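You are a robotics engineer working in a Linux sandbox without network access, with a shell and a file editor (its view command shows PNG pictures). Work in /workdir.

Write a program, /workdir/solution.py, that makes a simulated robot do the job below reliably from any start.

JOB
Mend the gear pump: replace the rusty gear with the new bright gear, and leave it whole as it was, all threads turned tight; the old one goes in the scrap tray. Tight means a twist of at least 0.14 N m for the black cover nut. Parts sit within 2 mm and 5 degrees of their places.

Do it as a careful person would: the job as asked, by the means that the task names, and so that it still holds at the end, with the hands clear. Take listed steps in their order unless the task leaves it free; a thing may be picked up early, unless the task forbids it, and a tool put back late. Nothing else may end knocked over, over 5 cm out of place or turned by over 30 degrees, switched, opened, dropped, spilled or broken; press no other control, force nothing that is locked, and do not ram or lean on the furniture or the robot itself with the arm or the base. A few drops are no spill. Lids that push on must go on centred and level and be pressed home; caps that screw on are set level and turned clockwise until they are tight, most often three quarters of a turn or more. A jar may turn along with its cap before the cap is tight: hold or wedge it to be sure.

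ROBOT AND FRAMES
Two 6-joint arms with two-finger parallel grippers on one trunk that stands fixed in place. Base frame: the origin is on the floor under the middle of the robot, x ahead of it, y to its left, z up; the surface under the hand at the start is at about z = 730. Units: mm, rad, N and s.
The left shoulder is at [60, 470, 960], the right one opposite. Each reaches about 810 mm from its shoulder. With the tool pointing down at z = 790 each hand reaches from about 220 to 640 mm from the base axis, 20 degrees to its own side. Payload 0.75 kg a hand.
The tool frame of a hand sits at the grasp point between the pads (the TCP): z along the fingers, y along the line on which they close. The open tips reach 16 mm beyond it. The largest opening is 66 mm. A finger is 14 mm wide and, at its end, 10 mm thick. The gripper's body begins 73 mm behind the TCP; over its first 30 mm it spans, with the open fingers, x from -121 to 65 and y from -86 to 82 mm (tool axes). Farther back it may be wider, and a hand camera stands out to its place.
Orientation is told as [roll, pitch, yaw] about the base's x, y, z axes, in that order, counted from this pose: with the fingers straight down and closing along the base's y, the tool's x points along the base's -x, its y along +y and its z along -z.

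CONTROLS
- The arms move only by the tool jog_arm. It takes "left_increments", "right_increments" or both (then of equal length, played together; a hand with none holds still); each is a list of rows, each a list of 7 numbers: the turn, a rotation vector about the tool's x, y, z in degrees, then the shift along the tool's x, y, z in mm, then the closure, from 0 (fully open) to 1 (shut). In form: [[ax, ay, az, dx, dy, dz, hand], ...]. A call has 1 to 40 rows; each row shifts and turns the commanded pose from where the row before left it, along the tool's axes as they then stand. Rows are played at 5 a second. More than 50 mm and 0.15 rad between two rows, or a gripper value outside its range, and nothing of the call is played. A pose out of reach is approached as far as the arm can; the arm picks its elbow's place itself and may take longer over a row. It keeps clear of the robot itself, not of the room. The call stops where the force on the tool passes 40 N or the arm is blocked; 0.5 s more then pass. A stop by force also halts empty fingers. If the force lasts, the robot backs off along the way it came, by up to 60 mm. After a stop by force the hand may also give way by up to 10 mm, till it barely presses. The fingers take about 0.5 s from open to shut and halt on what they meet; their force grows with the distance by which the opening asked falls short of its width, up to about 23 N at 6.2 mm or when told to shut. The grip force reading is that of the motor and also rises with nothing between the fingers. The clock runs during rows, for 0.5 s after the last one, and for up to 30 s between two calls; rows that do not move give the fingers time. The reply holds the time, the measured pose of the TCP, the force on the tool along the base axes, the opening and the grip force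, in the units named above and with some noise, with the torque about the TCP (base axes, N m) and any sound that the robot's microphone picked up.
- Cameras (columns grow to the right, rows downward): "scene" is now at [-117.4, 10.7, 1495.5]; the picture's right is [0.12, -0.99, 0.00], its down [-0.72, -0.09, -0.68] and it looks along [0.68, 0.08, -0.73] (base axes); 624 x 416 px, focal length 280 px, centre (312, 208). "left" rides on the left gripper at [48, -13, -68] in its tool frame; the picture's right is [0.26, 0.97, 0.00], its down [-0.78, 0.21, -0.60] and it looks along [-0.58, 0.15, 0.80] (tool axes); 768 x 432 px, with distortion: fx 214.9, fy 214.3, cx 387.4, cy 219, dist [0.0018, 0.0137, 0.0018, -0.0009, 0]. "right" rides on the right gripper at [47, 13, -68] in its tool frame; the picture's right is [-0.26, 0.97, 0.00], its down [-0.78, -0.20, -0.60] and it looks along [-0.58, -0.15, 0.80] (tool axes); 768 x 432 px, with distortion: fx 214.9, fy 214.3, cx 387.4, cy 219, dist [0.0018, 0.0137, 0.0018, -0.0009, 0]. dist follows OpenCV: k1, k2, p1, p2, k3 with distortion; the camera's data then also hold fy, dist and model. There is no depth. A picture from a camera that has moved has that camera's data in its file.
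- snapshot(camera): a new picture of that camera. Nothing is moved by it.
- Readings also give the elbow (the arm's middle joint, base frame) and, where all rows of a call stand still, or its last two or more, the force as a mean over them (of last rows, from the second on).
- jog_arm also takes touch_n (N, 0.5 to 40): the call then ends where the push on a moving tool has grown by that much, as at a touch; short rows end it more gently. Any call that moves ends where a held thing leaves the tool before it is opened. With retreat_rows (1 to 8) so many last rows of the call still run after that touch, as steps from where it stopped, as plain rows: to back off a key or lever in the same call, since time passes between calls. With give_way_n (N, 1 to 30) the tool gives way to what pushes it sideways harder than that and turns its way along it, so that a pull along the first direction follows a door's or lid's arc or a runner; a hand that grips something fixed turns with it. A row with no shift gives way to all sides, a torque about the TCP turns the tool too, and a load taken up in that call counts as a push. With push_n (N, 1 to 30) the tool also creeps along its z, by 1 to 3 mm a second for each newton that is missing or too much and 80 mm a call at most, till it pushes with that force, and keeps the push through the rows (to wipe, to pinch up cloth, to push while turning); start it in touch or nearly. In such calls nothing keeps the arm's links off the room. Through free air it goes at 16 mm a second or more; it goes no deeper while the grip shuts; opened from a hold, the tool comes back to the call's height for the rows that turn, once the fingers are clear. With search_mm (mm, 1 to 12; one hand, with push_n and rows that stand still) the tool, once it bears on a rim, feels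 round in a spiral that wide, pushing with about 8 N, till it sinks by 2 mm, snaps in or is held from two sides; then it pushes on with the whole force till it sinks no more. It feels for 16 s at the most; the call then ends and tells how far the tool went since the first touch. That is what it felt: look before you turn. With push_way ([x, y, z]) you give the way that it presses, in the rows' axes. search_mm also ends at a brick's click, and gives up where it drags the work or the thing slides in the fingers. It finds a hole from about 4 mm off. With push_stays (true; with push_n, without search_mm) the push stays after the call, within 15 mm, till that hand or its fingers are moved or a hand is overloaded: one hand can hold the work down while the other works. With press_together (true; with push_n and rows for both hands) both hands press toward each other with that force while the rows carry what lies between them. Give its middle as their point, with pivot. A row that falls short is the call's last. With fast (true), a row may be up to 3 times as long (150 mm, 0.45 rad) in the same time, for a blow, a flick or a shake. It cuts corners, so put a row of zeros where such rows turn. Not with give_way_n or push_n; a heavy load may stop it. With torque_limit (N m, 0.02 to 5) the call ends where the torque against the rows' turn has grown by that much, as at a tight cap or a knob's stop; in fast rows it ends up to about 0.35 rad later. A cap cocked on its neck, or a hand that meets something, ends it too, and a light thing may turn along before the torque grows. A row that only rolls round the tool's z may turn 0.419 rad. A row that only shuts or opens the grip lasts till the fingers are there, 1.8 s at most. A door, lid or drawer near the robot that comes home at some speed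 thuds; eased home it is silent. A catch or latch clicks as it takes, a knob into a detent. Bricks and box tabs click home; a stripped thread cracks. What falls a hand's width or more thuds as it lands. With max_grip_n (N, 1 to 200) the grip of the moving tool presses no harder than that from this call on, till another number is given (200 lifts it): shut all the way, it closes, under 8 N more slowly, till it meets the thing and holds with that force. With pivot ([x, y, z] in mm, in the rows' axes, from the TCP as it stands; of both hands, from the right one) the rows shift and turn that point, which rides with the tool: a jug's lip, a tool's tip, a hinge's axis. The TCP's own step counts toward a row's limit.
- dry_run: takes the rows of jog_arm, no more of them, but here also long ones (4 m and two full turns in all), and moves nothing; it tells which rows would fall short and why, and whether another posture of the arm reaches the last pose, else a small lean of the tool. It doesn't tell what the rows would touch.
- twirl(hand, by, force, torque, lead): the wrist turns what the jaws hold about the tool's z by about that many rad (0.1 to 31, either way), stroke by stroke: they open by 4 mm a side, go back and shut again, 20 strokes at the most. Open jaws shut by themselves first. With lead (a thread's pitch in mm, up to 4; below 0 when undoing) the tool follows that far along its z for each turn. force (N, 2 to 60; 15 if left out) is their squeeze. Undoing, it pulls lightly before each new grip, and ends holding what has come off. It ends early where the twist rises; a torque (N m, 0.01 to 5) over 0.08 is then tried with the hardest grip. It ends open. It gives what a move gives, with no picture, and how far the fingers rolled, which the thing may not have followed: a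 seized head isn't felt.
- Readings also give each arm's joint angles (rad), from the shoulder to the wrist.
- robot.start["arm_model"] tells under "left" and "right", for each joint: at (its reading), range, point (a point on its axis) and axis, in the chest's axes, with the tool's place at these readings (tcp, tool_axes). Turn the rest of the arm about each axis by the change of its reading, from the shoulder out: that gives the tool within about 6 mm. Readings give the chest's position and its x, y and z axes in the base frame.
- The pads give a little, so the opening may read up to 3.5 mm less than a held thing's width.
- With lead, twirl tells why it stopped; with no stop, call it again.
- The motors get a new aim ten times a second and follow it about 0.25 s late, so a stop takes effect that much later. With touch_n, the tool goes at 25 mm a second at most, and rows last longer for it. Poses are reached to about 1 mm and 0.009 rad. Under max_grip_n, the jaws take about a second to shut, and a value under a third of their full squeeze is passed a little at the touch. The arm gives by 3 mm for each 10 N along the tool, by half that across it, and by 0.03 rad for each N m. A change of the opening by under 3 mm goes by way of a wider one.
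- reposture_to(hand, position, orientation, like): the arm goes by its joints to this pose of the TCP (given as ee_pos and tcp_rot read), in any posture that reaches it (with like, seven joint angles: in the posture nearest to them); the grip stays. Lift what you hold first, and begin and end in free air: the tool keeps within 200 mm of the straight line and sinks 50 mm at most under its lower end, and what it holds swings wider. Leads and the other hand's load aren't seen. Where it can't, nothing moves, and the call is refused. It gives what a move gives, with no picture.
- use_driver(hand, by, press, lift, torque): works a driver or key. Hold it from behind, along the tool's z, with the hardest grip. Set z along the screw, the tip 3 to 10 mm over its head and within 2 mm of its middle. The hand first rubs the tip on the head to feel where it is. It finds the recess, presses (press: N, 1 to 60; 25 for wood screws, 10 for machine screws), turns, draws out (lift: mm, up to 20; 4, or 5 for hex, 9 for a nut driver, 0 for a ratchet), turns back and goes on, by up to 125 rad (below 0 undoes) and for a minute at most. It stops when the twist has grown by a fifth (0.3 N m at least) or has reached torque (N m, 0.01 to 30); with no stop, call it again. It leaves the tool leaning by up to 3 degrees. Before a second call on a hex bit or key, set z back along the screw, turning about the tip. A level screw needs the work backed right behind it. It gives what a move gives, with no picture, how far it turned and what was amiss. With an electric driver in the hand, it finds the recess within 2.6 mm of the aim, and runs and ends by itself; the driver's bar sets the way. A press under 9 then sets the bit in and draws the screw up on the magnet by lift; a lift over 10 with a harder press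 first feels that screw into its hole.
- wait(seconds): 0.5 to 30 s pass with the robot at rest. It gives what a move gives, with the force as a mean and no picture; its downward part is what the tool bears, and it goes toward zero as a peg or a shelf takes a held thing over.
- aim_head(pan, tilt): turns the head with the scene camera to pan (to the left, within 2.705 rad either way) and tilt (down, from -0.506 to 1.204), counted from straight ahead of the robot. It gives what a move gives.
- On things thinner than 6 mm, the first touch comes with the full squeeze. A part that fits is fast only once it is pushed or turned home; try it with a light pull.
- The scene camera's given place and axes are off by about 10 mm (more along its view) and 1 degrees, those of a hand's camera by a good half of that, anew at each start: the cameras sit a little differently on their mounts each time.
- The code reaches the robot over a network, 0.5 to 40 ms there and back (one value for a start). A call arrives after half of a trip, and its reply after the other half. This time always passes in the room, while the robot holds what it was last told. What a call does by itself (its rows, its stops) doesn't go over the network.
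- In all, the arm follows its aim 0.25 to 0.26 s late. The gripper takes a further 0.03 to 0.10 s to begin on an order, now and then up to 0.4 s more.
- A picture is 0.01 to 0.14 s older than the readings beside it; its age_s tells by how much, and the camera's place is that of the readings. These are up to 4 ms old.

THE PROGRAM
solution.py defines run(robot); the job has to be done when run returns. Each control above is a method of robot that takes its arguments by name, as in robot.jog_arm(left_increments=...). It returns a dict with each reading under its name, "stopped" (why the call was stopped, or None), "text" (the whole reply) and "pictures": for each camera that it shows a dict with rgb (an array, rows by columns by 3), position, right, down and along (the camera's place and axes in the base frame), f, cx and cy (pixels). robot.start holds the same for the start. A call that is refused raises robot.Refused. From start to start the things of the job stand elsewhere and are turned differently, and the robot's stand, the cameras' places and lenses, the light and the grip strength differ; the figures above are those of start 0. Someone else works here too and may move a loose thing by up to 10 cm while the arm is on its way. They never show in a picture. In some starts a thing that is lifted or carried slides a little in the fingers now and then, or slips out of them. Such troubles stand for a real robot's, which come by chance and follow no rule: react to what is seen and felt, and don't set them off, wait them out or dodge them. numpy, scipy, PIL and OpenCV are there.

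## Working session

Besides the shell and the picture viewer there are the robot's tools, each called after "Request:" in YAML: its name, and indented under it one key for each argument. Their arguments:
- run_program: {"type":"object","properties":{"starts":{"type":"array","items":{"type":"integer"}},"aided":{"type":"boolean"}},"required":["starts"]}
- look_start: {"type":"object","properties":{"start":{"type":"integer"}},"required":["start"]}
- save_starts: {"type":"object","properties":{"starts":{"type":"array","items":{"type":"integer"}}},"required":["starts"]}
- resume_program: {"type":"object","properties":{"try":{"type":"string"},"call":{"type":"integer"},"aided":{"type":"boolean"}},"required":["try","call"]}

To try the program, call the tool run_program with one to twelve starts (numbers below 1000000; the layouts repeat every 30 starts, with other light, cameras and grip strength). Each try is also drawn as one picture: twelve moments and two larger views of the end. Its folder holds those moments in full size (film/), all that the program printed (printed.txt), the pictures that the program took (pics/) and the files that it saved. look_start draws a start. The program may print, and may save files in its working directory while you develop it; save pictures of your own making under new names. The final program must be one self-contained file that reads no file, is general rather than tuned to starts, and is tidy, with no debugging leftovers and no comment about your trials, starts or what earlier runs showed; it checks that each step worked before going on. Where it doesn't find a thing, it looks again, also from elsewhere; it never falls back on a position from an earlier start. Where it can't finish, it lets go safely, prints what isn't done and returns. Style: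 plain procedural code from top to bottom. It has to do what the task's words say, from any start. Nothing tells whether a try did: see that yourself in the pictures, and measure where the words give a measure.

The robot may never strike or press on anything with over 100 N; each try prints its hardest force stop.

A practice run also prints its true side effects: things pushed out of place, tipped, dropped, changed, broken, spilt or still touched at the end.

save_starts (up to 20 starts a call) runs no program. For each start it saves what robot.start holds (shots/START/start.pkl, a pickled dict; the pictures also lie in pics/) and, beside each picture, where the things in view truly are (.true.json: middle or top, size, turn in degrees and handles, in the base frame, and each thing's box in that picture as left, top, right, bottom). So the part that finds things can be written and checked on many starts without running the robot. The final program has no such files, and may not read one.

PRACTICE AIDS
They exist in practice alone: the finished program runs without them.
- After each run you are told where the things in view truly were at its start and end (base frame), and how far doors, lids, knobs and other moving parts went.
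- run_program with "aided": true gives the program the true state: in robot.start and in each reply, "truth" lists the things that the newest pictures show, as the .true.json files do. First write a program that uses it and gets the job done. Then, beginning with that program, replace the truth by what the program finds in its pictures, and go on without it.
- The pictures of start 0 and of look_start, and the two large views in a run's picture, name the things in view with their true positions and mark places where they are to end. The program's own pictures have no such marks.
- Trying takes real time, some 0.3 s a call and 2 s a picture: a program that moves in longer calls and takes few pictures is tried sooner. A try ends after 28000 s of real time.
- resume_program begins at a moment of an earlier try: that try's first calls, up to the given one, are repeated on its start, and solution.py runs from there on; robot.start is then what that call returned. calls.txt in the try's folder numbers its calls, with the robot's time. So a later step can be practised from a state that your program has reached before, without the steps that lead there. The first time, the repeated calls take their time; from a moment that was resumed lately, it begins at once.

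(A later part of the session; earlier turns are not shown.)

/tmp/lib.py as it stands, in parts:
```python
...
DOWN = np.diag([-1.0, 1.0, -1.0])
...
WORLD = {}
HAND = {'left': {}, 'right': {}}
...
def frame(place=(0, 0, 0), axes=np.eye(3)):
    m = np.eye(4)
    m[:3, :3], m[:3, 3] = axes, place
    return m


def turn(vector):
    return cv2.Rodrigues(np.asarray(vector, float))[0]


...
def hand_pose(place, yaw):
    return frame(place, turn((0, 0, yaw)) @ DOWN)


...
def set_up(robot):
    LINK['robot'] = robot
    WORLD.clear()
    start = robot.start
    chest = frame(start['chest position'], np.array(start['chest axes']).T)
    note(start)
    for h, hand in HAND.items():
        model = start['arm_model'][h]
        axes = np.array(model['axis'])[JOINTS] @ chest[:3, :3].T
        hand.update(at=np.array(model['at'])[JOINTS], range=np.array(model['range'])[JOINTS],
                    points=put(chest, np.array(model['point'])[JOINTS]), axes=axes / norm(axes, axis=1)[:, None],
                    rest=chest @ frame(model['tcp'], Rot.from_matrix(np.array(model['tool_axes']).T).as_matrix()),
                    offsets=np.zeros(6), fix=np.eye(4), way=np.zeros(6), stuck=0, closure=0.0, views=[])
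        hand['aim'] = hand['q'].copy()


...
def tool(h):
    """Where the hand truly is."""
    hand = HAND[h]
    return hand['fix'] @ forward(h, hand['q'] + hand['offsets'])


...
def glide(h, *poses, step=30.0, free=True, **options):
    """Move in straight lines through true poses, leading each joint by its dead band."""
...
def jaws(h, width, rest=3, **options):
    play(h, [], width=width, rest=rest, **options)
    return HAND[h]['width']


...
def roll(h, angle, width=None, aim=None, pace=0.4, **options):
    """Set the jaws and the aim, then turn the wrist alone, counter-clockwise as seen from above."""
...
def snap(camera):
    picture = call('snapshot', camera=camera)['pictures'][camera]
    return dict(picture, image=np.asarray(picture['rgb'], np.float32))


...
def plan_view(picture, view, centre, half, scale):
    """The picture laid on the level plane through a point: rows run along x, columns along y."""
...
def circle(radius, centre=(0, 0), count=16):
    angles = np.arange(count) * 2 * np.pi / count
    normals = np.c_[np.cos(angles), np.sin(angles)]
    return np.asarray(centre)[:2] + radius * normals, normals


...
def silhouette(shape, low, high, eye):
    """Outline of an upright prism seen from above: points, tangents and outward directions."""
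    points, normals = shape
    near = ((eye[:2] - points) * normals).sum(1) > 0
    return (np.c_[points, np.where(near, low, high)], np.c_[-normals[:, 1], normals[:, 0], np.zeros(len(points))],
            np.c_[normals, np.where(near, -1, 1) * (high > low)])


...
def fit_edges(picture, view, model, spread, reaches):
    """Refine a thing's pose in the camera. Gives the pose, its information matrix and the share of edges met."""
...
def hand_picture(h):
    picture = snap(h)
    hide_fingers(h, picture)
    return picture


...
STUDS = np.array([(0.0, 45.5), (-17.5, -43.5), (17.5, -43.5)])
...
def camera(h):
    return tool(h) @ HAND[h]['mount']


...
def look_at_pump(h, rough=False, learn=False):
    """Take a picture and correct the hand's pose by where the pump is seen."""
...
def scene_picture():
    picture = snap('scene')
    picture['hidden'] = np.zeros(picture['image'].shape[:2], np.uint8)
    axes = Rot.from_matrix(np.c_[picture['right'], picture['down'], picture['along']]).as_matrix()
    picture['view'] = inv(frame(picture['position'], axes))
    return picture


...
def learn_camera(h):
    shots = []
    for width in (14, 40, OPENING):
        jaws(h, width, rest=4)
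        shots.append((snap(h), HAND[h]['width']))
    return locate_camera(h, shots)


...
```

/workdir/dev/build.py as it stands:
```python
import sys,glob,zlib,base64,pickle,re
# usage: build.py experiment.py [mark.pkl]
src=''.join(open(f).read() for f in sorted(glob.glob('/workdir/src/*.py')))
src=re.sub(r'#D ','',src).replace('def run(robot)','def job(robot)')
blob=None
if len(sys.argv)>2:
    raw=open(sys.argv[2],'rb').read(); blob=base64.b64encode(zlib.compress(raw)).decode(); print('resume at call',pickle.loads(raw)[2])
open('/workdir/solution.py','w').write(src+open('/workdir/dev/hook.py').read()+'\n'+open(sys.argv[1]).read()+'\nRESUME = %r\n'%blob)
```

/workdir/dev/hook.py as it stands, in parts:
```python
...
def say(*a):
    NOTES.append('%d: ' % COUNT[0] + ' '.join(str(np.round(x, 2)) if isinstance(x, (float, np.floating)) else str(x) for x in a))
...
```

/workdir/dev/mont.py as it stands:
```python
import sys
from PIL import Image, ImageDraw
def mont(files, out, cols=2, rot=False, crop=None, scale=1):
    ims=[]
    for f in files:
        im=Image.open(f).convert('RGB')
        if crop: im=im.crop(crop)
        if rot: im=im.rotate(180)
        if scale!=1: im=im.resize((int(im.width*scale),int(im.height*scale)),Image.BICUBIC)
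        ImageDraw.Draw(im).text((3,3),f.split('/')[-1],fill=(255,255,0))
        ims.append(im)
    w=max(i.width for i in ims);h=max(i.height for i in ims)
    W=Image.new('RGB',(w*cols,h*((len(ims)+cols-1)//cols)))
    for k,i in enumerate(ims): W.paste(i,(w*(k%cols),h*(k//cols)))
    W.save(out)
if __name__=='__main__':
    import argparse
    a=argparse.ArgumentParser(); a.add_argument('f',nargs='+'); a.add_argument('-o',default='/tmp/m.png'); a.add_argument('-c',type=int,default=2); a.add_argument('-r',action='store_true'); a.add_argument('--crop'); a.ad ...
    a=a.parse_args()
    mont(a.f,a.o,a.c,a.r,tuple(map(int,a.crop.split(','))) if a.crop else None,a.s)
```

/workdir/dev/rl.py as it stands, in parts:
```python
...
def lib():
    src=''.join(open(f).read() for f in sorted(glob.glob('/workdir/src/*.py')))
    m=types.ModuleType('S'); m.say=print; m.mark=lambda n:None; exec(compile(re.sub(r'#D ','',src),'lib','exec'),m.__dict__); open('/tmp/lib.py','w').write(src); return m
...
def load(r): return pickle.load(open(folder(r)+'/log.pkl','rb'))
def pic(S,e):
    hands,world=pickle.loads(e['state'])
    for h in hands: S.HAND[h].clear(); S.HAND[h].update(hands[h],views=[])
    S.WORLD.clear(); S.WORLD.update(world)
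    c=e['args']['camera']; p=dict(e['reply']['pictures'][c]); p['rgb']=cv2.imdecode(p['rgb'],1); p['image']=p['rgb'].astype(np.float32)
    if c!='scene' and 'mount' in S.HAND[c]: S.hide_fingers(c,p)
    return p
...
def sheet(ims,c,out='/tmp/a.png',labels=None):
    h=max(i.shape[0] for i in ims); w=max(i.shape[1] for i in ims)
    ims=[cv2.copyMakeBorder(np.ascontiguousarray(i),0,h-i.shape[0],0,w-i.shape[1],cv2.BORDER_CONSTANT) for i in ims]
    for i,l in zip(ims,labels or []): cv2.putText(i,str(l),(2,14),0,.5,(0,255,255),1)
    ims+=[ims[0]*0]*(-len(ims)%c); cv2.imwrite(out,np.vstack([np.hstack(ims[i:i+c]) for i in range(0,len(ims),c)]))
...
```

View /tmp/a.png

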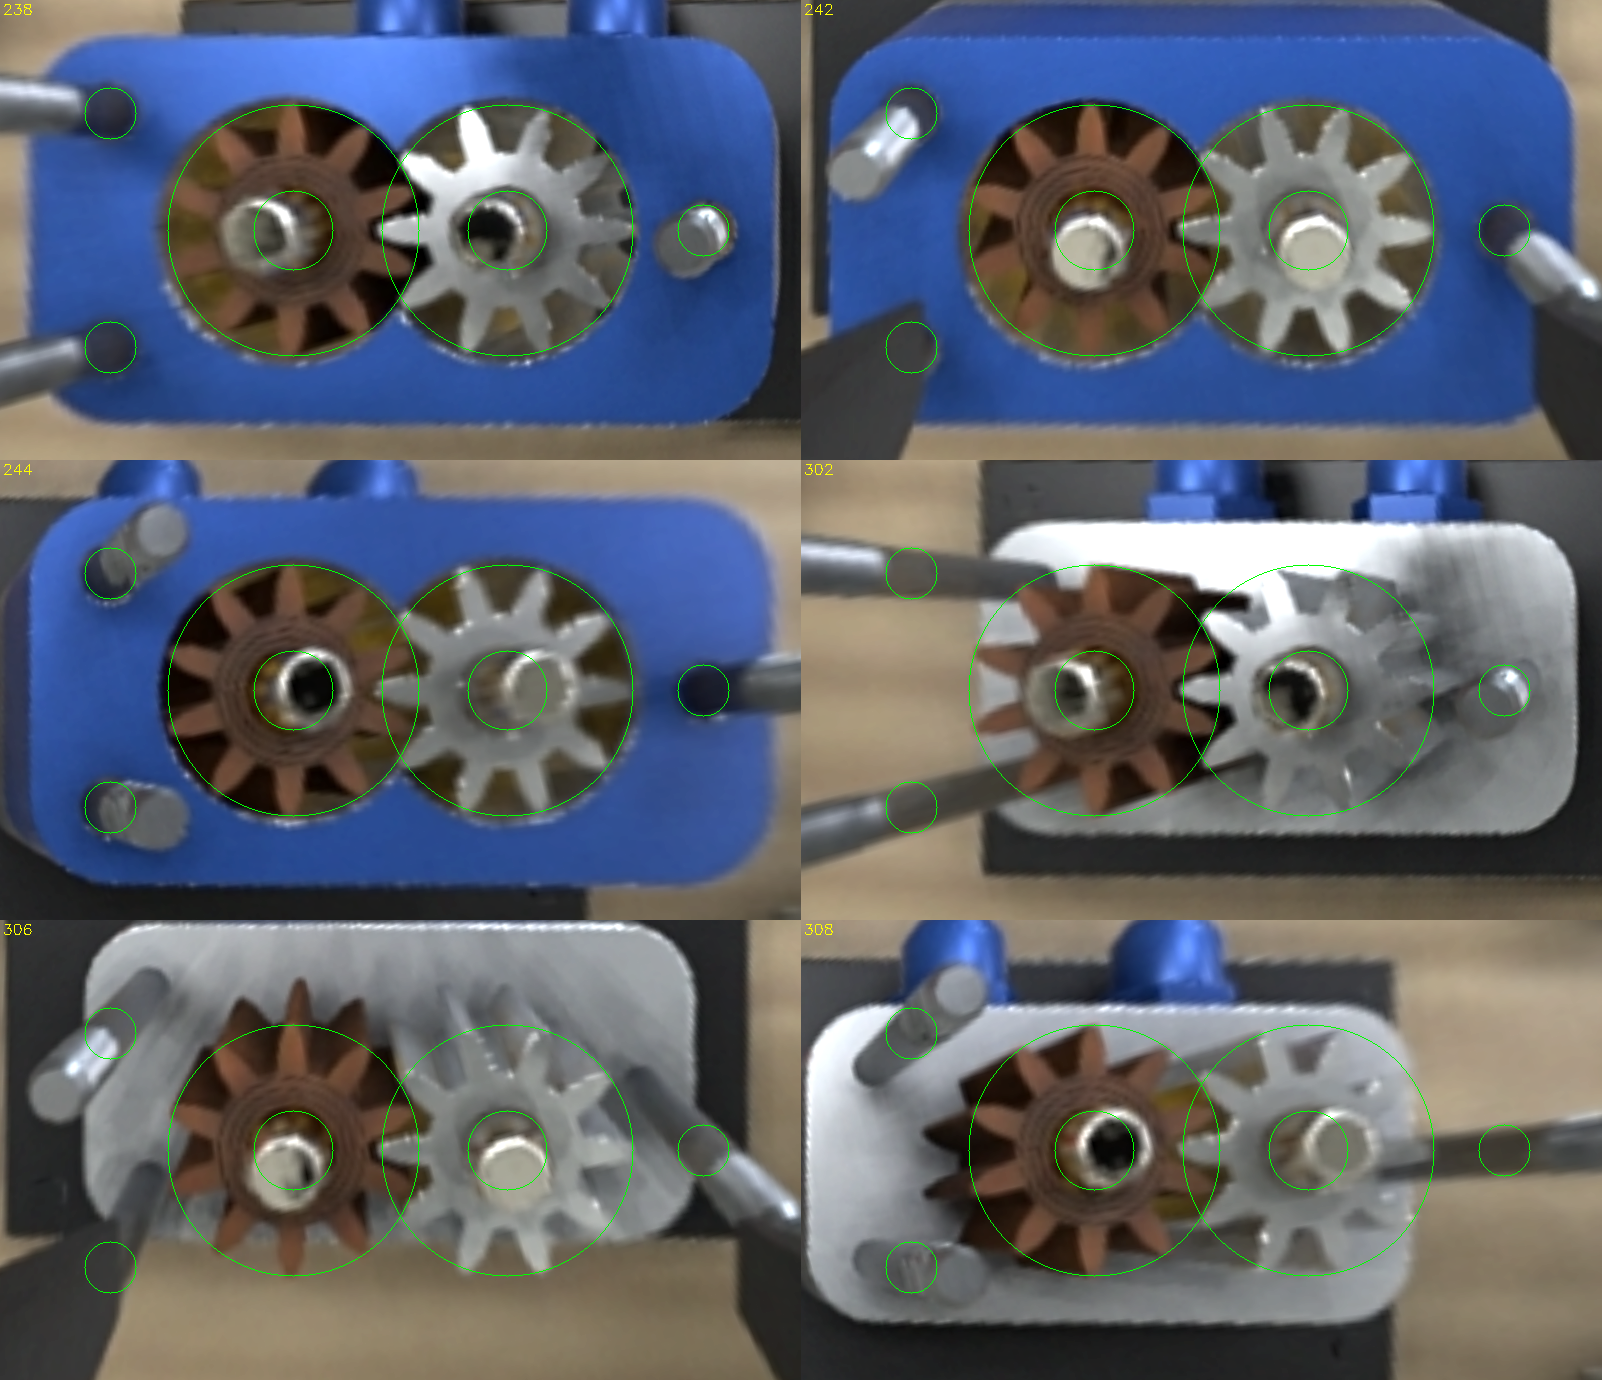

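```bash
cd /workdir && cat > /tmp/pv2.py <<'EOF'
import sys; sys.path.insert(0,'/workdir/dev')
from rl import *
S=lib(); L=load('016')
ims=[];lab=[]
def show(p,view,z,centre,half,sc,circles):
    c,seen,g=S.plan_view(p,view,np.array([*centre,z]),half,sc)
    im=cv2.convertScaleAbs(c[:,:,::-1].clip(0,255).astype(np.uint8),alpha=1.5)
    for (x,y,r) in circles:
        cv2.circle(im,(int((y-centre[1]+half)/sc*8),int((x-centre[0]+half)/sc*8)),int(r/sc*8),(0,255,0),1,cv2.LINE_AA,3)
    return im
# housing in hand
e=[e for e in L if e['n']==281+1][0]
p=pic(S,e)
e0=[e for e in L if e['n']==264][0]; p0=pic(S,e0)
view=S.inv(S.camera('left'))@S.WORLD['pump']
def model(v):
    eye=S.inv(v)[:3,3]
    return [('blue',S.silhouette(S.OUTLINE,0,28.1,eye),p['hidden'])]
view,info,share=S.fit_edges(p,view,model,np.array([3,3,3,.03,.03,.03]),(5,3,2,2)); print(share)
for c,r in [((0,45.5),5),((-17.5,-43.5),5),((17.5,-43.5),5)]: ims.append(show(p,view,28.1,c,12,0.06,[(*c,r)])); lab.append('housing r5')
ims.append(show(p,view,28.1,(0,0),40,0.2,[(0,16,20),(0,-16,20)])); lab.append('r20')
L2=load('015'); e=[e for e in L2 if e['n']==216][0]; p=pic(S,e); e0=[e for e in L2 if e['n']==206][0]; p0=pic(S,e0)
view=S.inv(S.camera('left'))@S.WORLD['pump']
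def model(v):
    eye=S.inv(v)[:3,3]
    return [('gold',S.silhouette(S.OUTLINE,28.1,43.7,eye),p['hidden'])]
view,info,share=S.fit_edges(p,view,model,np.array([3,3,3,.03,.03,.03]),(5,3,2,2)); print(share)
for c,r in [((0,45.5),5),((-17.5,-43.5),5),((17.5,-43.5),5)]: ims.append(show(p,view,43.7,c,12,0.06,[(*c,r)])); lab.append('cover r5')
ims.append(ims[-1]*0); lab.append('')
for n in (238,242,244,306):
    p=pic(S,[e for e in L if e['n']==n][0]); S.hand_picture=lambda h:p; S.look_at_pump('left'); view=S.inv(S.camera('left'))@S.WORLD['pump']
    ims.append(show(p,view,36,(0,-16),12,0.06,[(0,-16,6)])); lab.append('shaft z36 %d'%n)
for n,k in ((238,0),(242,1),(244,2),(244,1)):
    p=pic(S,[e for e in L if e['n']==n][0]); S.hand_picture=lambda h:p; S.look_at_pump('left'); view=S.inv(S.camera('left'))@S.WORLD['pump']
    ims.append(show(p,view,55,S.STUDS[k],12,0.06,[(*S.STUDS[k],4)])); lab.append('stud z55 %d'%n)
sheet(ims,4,labels=lab)
EOF
python /tmp/pv2.py
cat > /tmp/lay.py <<'EOF'
import json,numpy as np,cv2,glob
ims=[]
for s in range(30):
    T={}
    for f in glob.glob('/workdir/shots/%d/pics/*.true.json'%s):
        for t in json.load(open(f))['things']:
            if 'centre' in t: T[(t['name'],tuple(t['centre']))]=t
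    im=np.full((260,330,3),255,np.uint8)
    f=lambda x,y:(int((380-y)/2.5),int((780-x)/2.5))
    for sh in (470,-470):
        for r in (600,660): cv2.circle(im,f(60,sh),int(r/2.5),(200,200,200),1)
    cv2.line(im,f(230,400),f(230,-500),(0,0,0))
    for (n,c),t in T.items():
        a=np.radians(t['yaw']); R=np.array([[np.cos(a),-np.sin(a)],[np.sin(a),np.cos(a)]])
        sz=t['size'][:2] if 'cover' not in n or 'nut' in n else (170,100)
        P=np.array([[1,1],[1,-1],[-1,-1],[-1,1]])*np.array(sz)/2@R.T+c[:2]
        col=(0,0,255) if 'tray' in n else (200,150,0) if 'carton' in n or 'bright' in n else (0,0,0)
        cv2.polylines(im,[np.array([f(*p) for p in P])],True,col)
    cv2.putText(im,str(s),(3,15),0,.5,(0,0,0)); ims.append(im)
cv2.imwrite('/tmp/b.png',np.vstack([np.hstack(ims[i:i+6]) for i in range(0,30,6)]))
EOF
python /tmp/lay.py
```

```text
0.9873417721518988
0.9156626506024096
```

View /tmp/a.png

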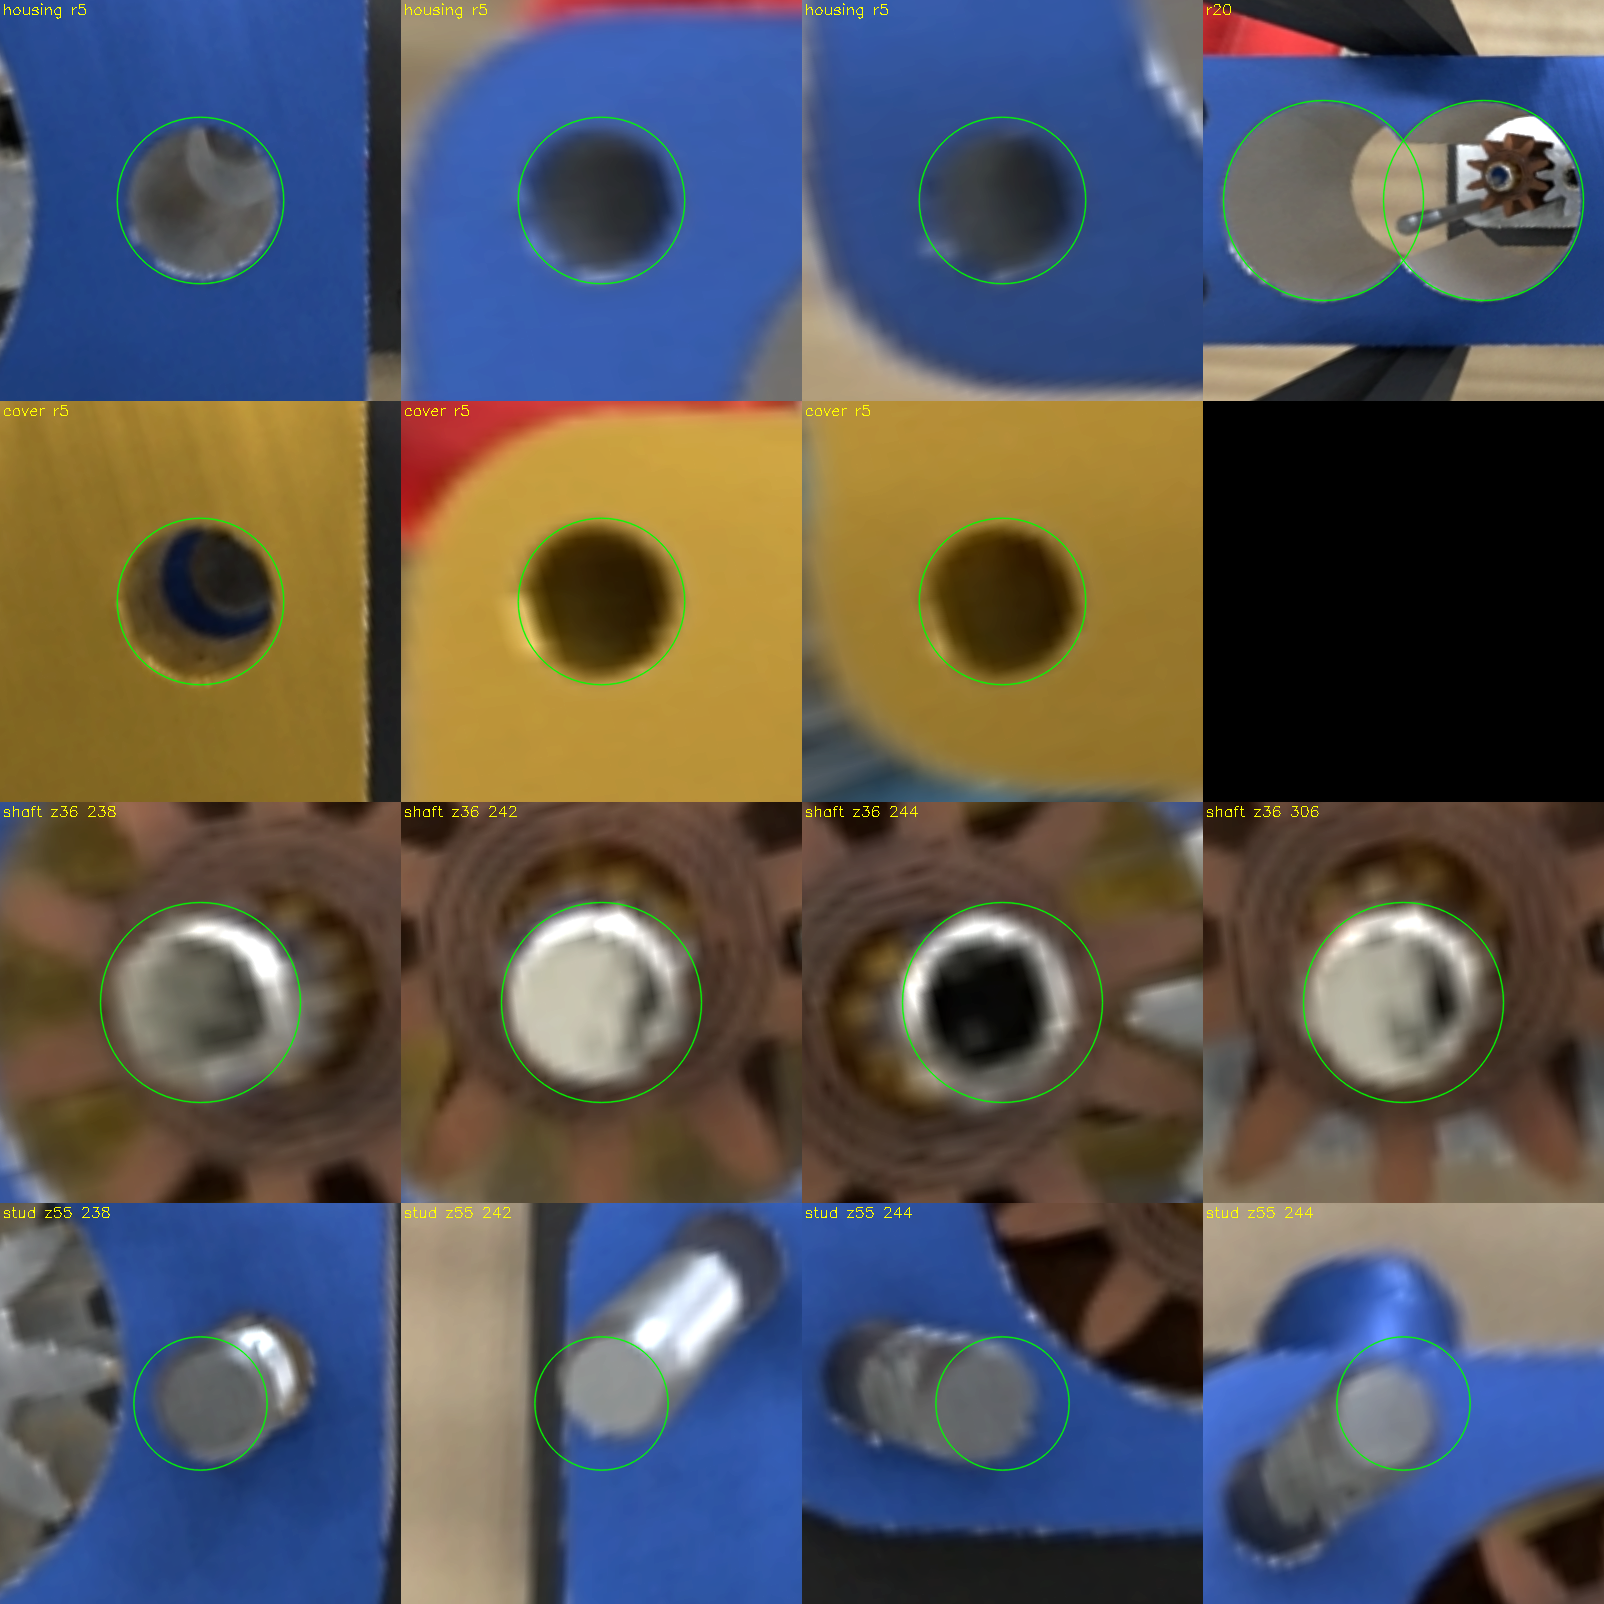

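View /tmp/b.png

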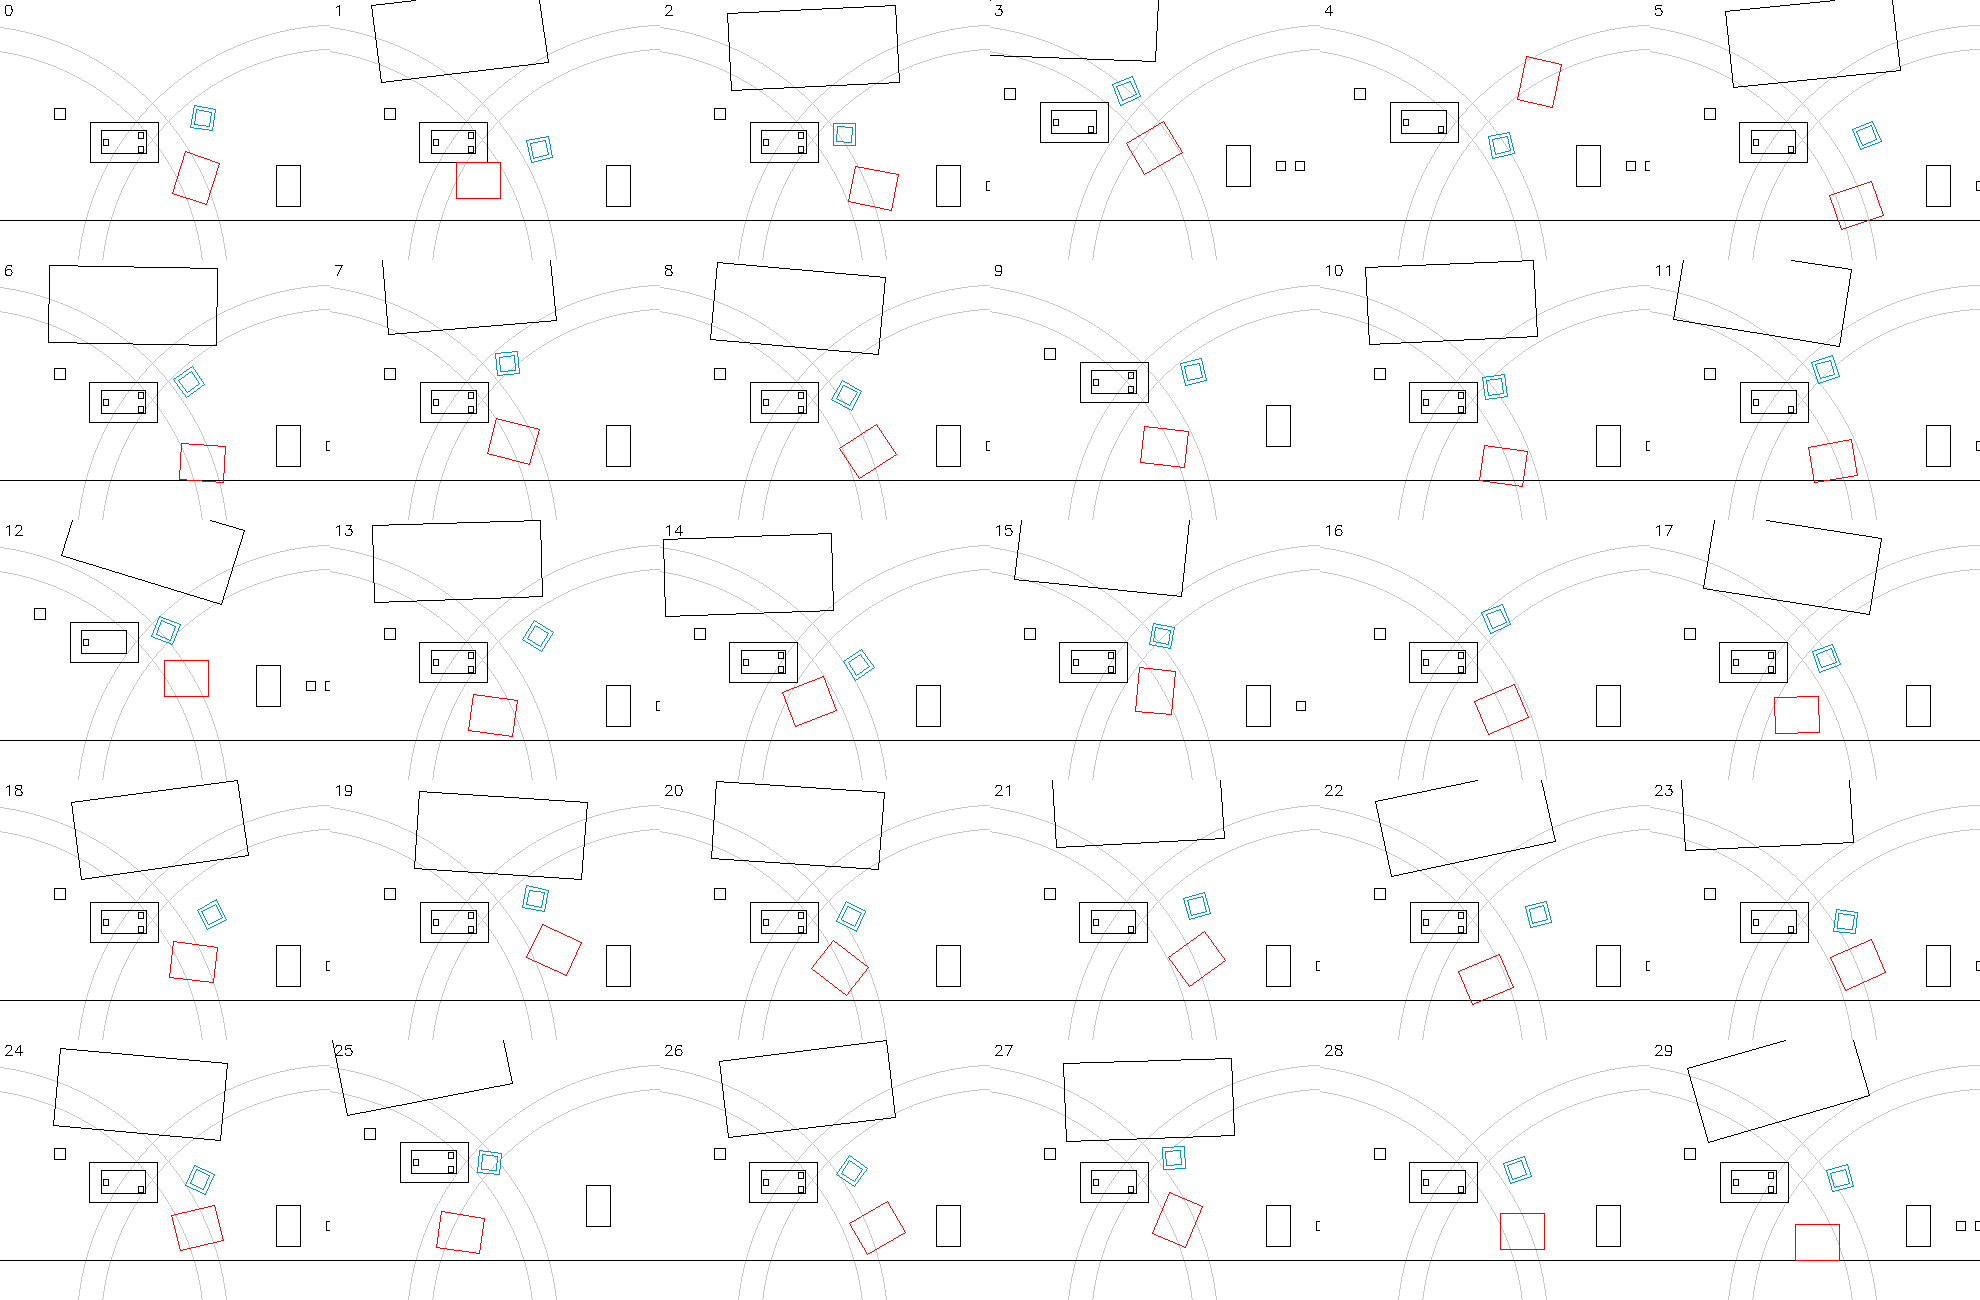

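```bash
cd /workdir && python dev/mont.py runs/015_start0/pics/{077,081,093,095,145,148,209,212,222}_left.png -c 3 --crop 260,80,500,280 -s 2.5 -o /tmp/a.png; python dev/mont.py shots/{0,1,2,3,4,5,6,7,8}/pics/000_scene.png -c 3 -o /tmp/b.png
```

```text
(no output)
```

View /tmp/a.png

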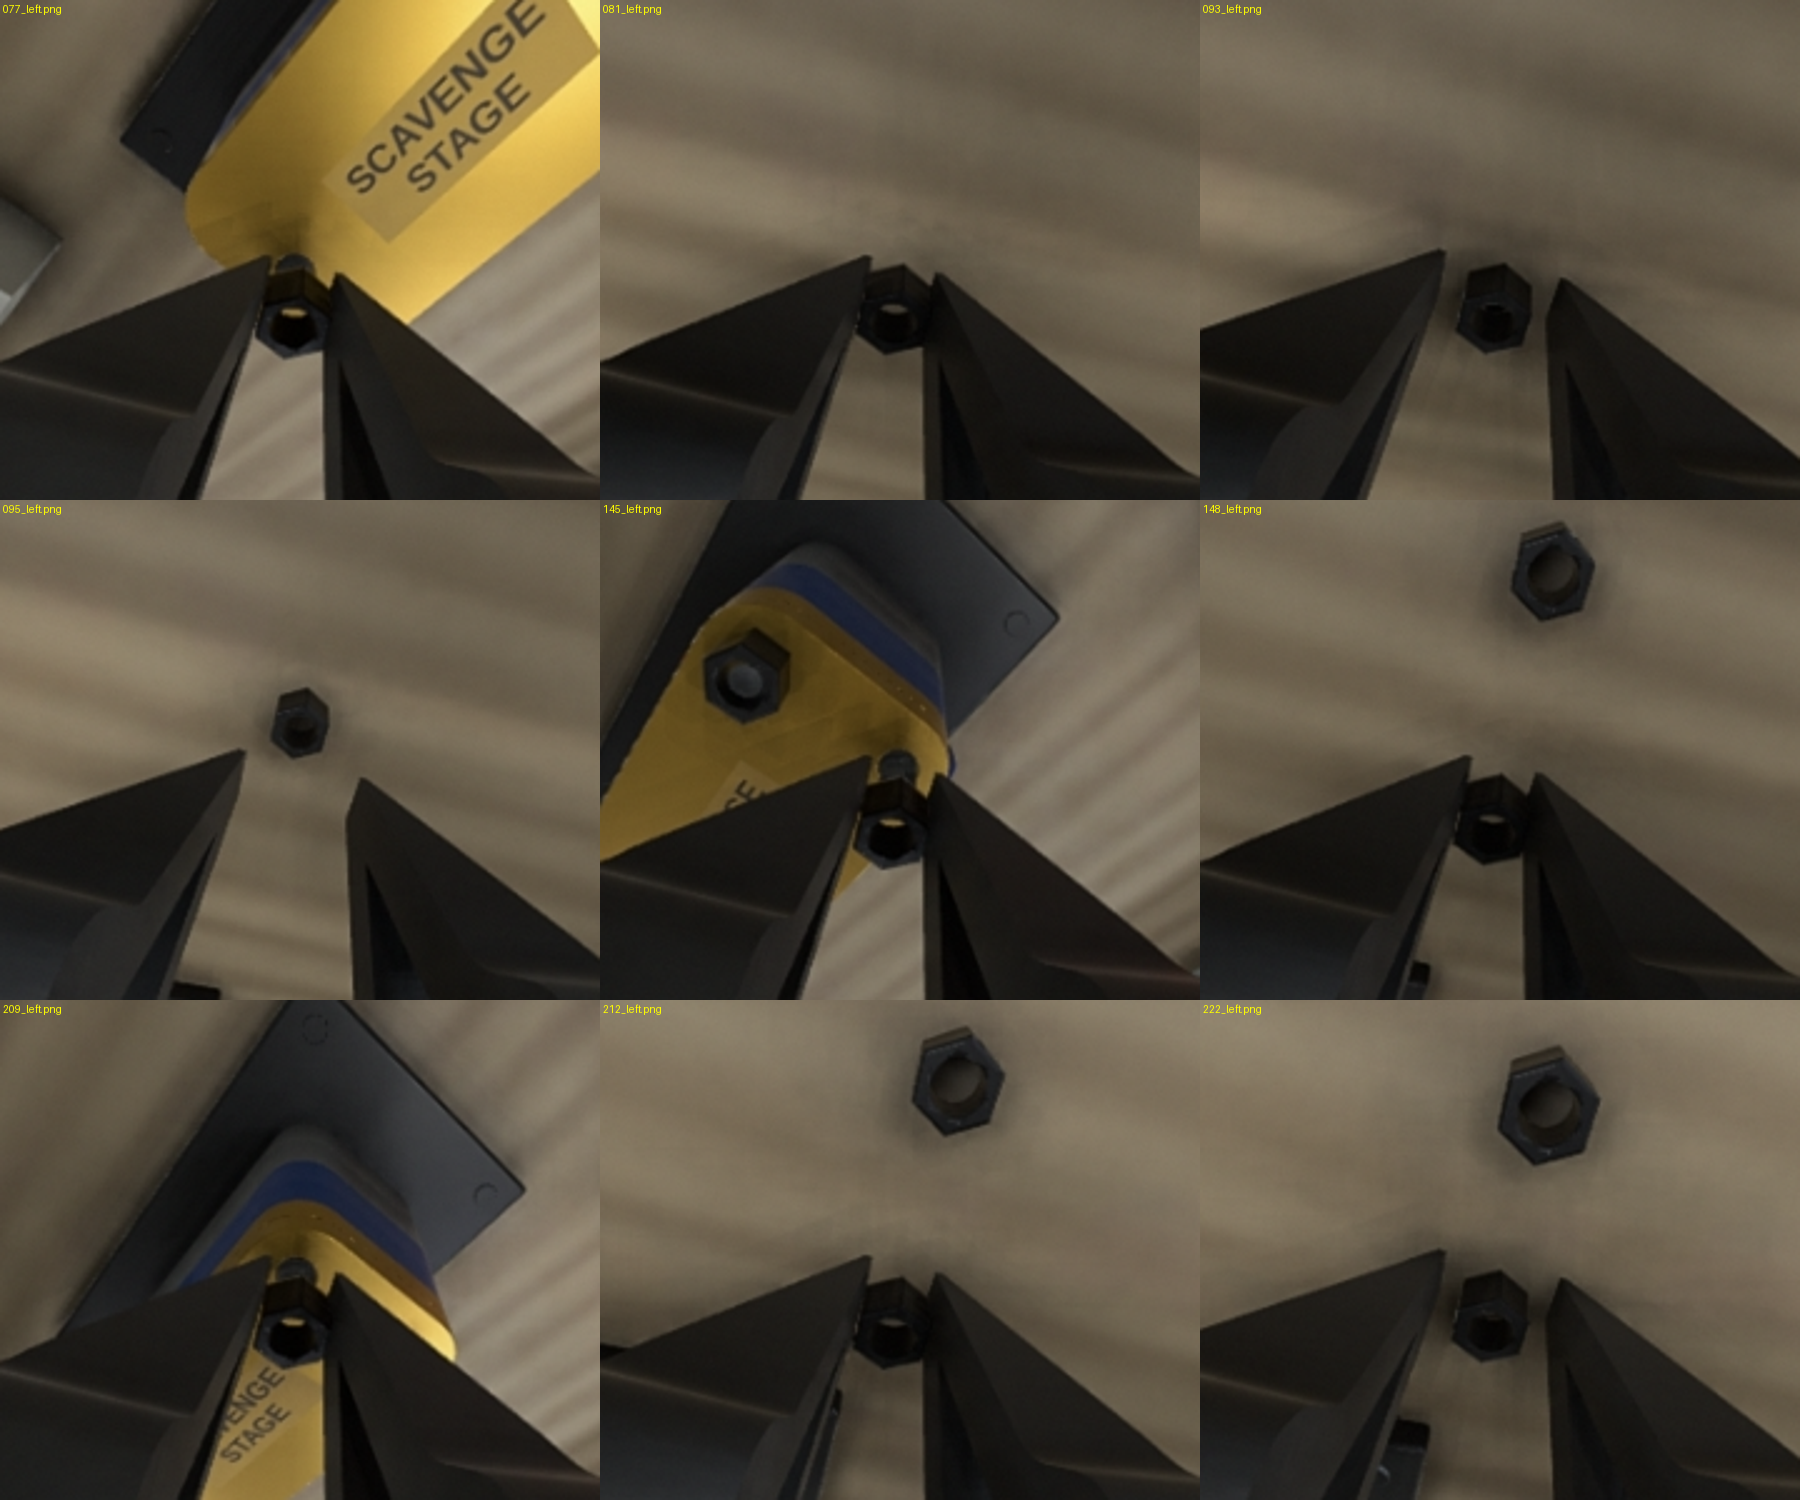

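View /tmp/b.png

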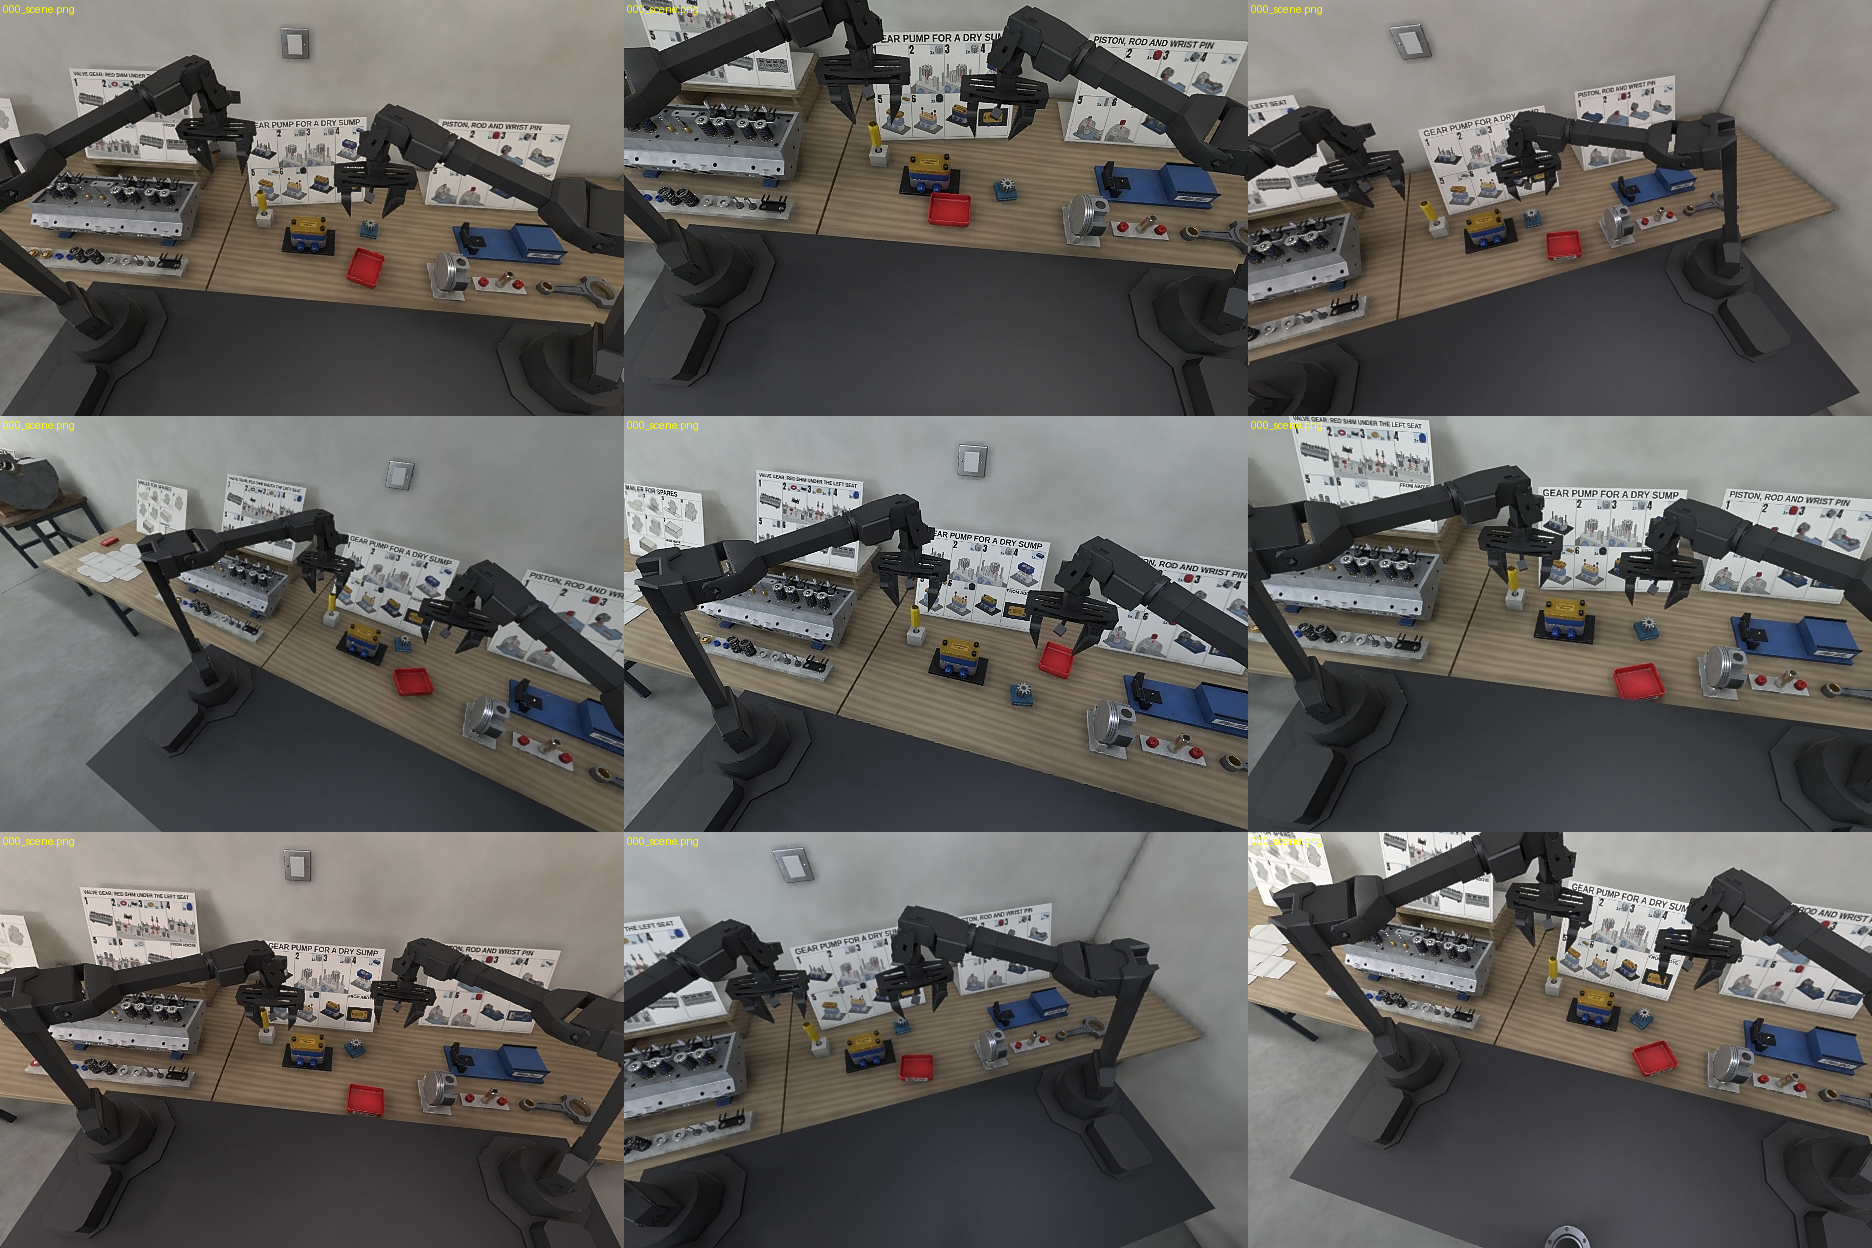

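```bash
cd /workdir && cat > dev/e12.py <<'EOF'
def main(robot):
    set_up(robot)
    glide('right', hand_pose((280,-320,960),0), step=40)
    h='left'
    glide(h, hand_pose((280,200,1100),0), step=40)
    scene_picture()
    pose=frame((230,-20,1200), turn((-np.pi/2,0,0))@DOWN)
    glide(h,pose,step=40); say(tool(h),HAND[h]['q']); scene_picture()
    for a in (0.68,-1.57,0.0):
        roll(h,a); scene_picture()
    jaws(h,0); scene_picture(); roll(h,1.57); scene_picture()
    glide(h,hand_pose((300,200,1000),0),step=40,width=66)
    learn_camera(h)
    for p in ((330,200,900),(260,200,860),(260,100,950),(330,0,950)):
        glide(h,hand_pose(p,np.pi*0.9)); hand_picture(h)
EOF
python dev/build.py dev/e12.py
```

```text
(no output)
```

Request:
run_program:
  starts: [1]
  aided: true

```text
start 1: the program ran to its end; ended at 42 s after 31 calls; force stops 0; side effects: none; picture: runs/017_start1/film.png
truly, at the start (base frame, mm): bright gear middle [407.0, -144.0, 764.0], turned -78.0 degrees; blue gear housing middle [425.0, 71.0, 792.0], turned -90.0 degrees; gold pump cover middle [425.0, 71.0, 814.0], turned -90.0 degrees; black cover nut middle [425.0, 116.0, 827.0], turned -90.0 degrees; black cover nut middle [407.0, 27.0, 827.0], turned -90.0 degrees; black cover nut middle [442.0, 27.0, 827.0], turned -90.0 degrees; scrap tray top [328.0, 8.0, 734.0], turned 90.0 degrees; scrap tray middle [328.0, 8.0, 744.0], turned 90.0 degrees; gear carton middle [407.0, -144.0, 740.0], turned -78.0 degrees; yellow nut driver middle [495.0, 230.0, 804.0], turned -90.0 degrees; forged piston middle [315.0, -341.0, 791.0], turned -90.0 degrees; gear pump leaflet middle [695.0, 55.0, 863.0], turned -83.0 degrees; black guide plate middle [293.0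, 478.0, 764.0], turned -90.0 degrees
truly, at the end (base frame, mm): bright gear middle [407.0, -144.0, 764.0], turned -78.0 degrees; blue gear housing middle [425.0, 71.0, 792.0], turned -90.0 degrees; gold pump cover middle [425.0, 71.0, 814.0], turned -90.0 degrees; black cover nut middle [425.0, 116.0, 827.0], turned -90.0 degrees; black cover nut middle [407.0, 27.0, 827.0], turned -90.0 degrees; scrap tray top [328.0, 8.0, 734.0], turned 90.0 degrees; forged piston middle [315.0, -341.0, 791.0], turned -90.0 degrees; scrap tray middle [328.0, 8.0, 744.0], turned 90.0 degrees; red pin button middle [315.0, -447.0, 747.0], turned 90.0 degrees; gear carton middle [407.0, -144.0, 740.0], turned -78.0 degrees; steel wrist pin middle [315.0, -495.0, 769.0], turned 90.0 degrees; yellow nut driver middle [495.0, 230.0, 804.0], turned -90.0 degrees; gear pump leaflet middle [695.0, 55.0, 863.0], turned -83.0 degrees
calls 31 cpu 1
```

```bash
cd /workdir && cat > /tmp/pv3.py <<'EOF'
import sys; sys.path.insert(0,'/workdir/dev')
from rl import *
S=lib(); L=load('017')
ims=[];lab=[];hs=[]
for e in L:
    if e['name']!='snapshot': continue
    p=pic(S,e)
    if e['args']['camera']=='scene':
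        p['hidden']=np.zeros(p['image'].shape[:2],np.uint8)
        V=S.inv(S.frame(p['position'],np.c_[p['right'],p['down'],p['along']]))
        T=S.tool('left'); z=T[:3,2]; los=T[:3,3]-p['position']; n=los-z*(los@z); n/=np.linalg.norm(n)
        F=S.frame(T[:3,3],np.c_[z,np.cross(n,z),n])
        c,seen,g=S.plan_view(p,V@F,np.array([-110,0,0.]),150,0.6)
        im=cv2.convertScaleAbs(c[:,:,::-1].clip(0,255).astype(np.uint8),alpha=2)
        for k in range(-250,41,50): cv2.line(im,(0,int((k+260)/.6)),(8,int((k+260)/.6)),(0,255,0)); cv2.putText(im,str(k),(10,int((k+260)/.6)+4),0,.4,(0,255,0))
        for k in range(-150,151,50): cv2.line(im,(int((k+150)/.6),0),(int((k+150)/.6),500),(0,160,0))
        ims.append(im); lab.append('right is tool '+str((T[:3,:3].T@F[:3,1]).round(2)))
    else: hs.append(p['rgb'][:,:,::-1])
sheet(ims[1:],3,labels=lab[1:]); sheet(hs[-4:],2,'/tmp/b.png')
EOF
python /tmp/pv3.py
```

```text
(no output)
```

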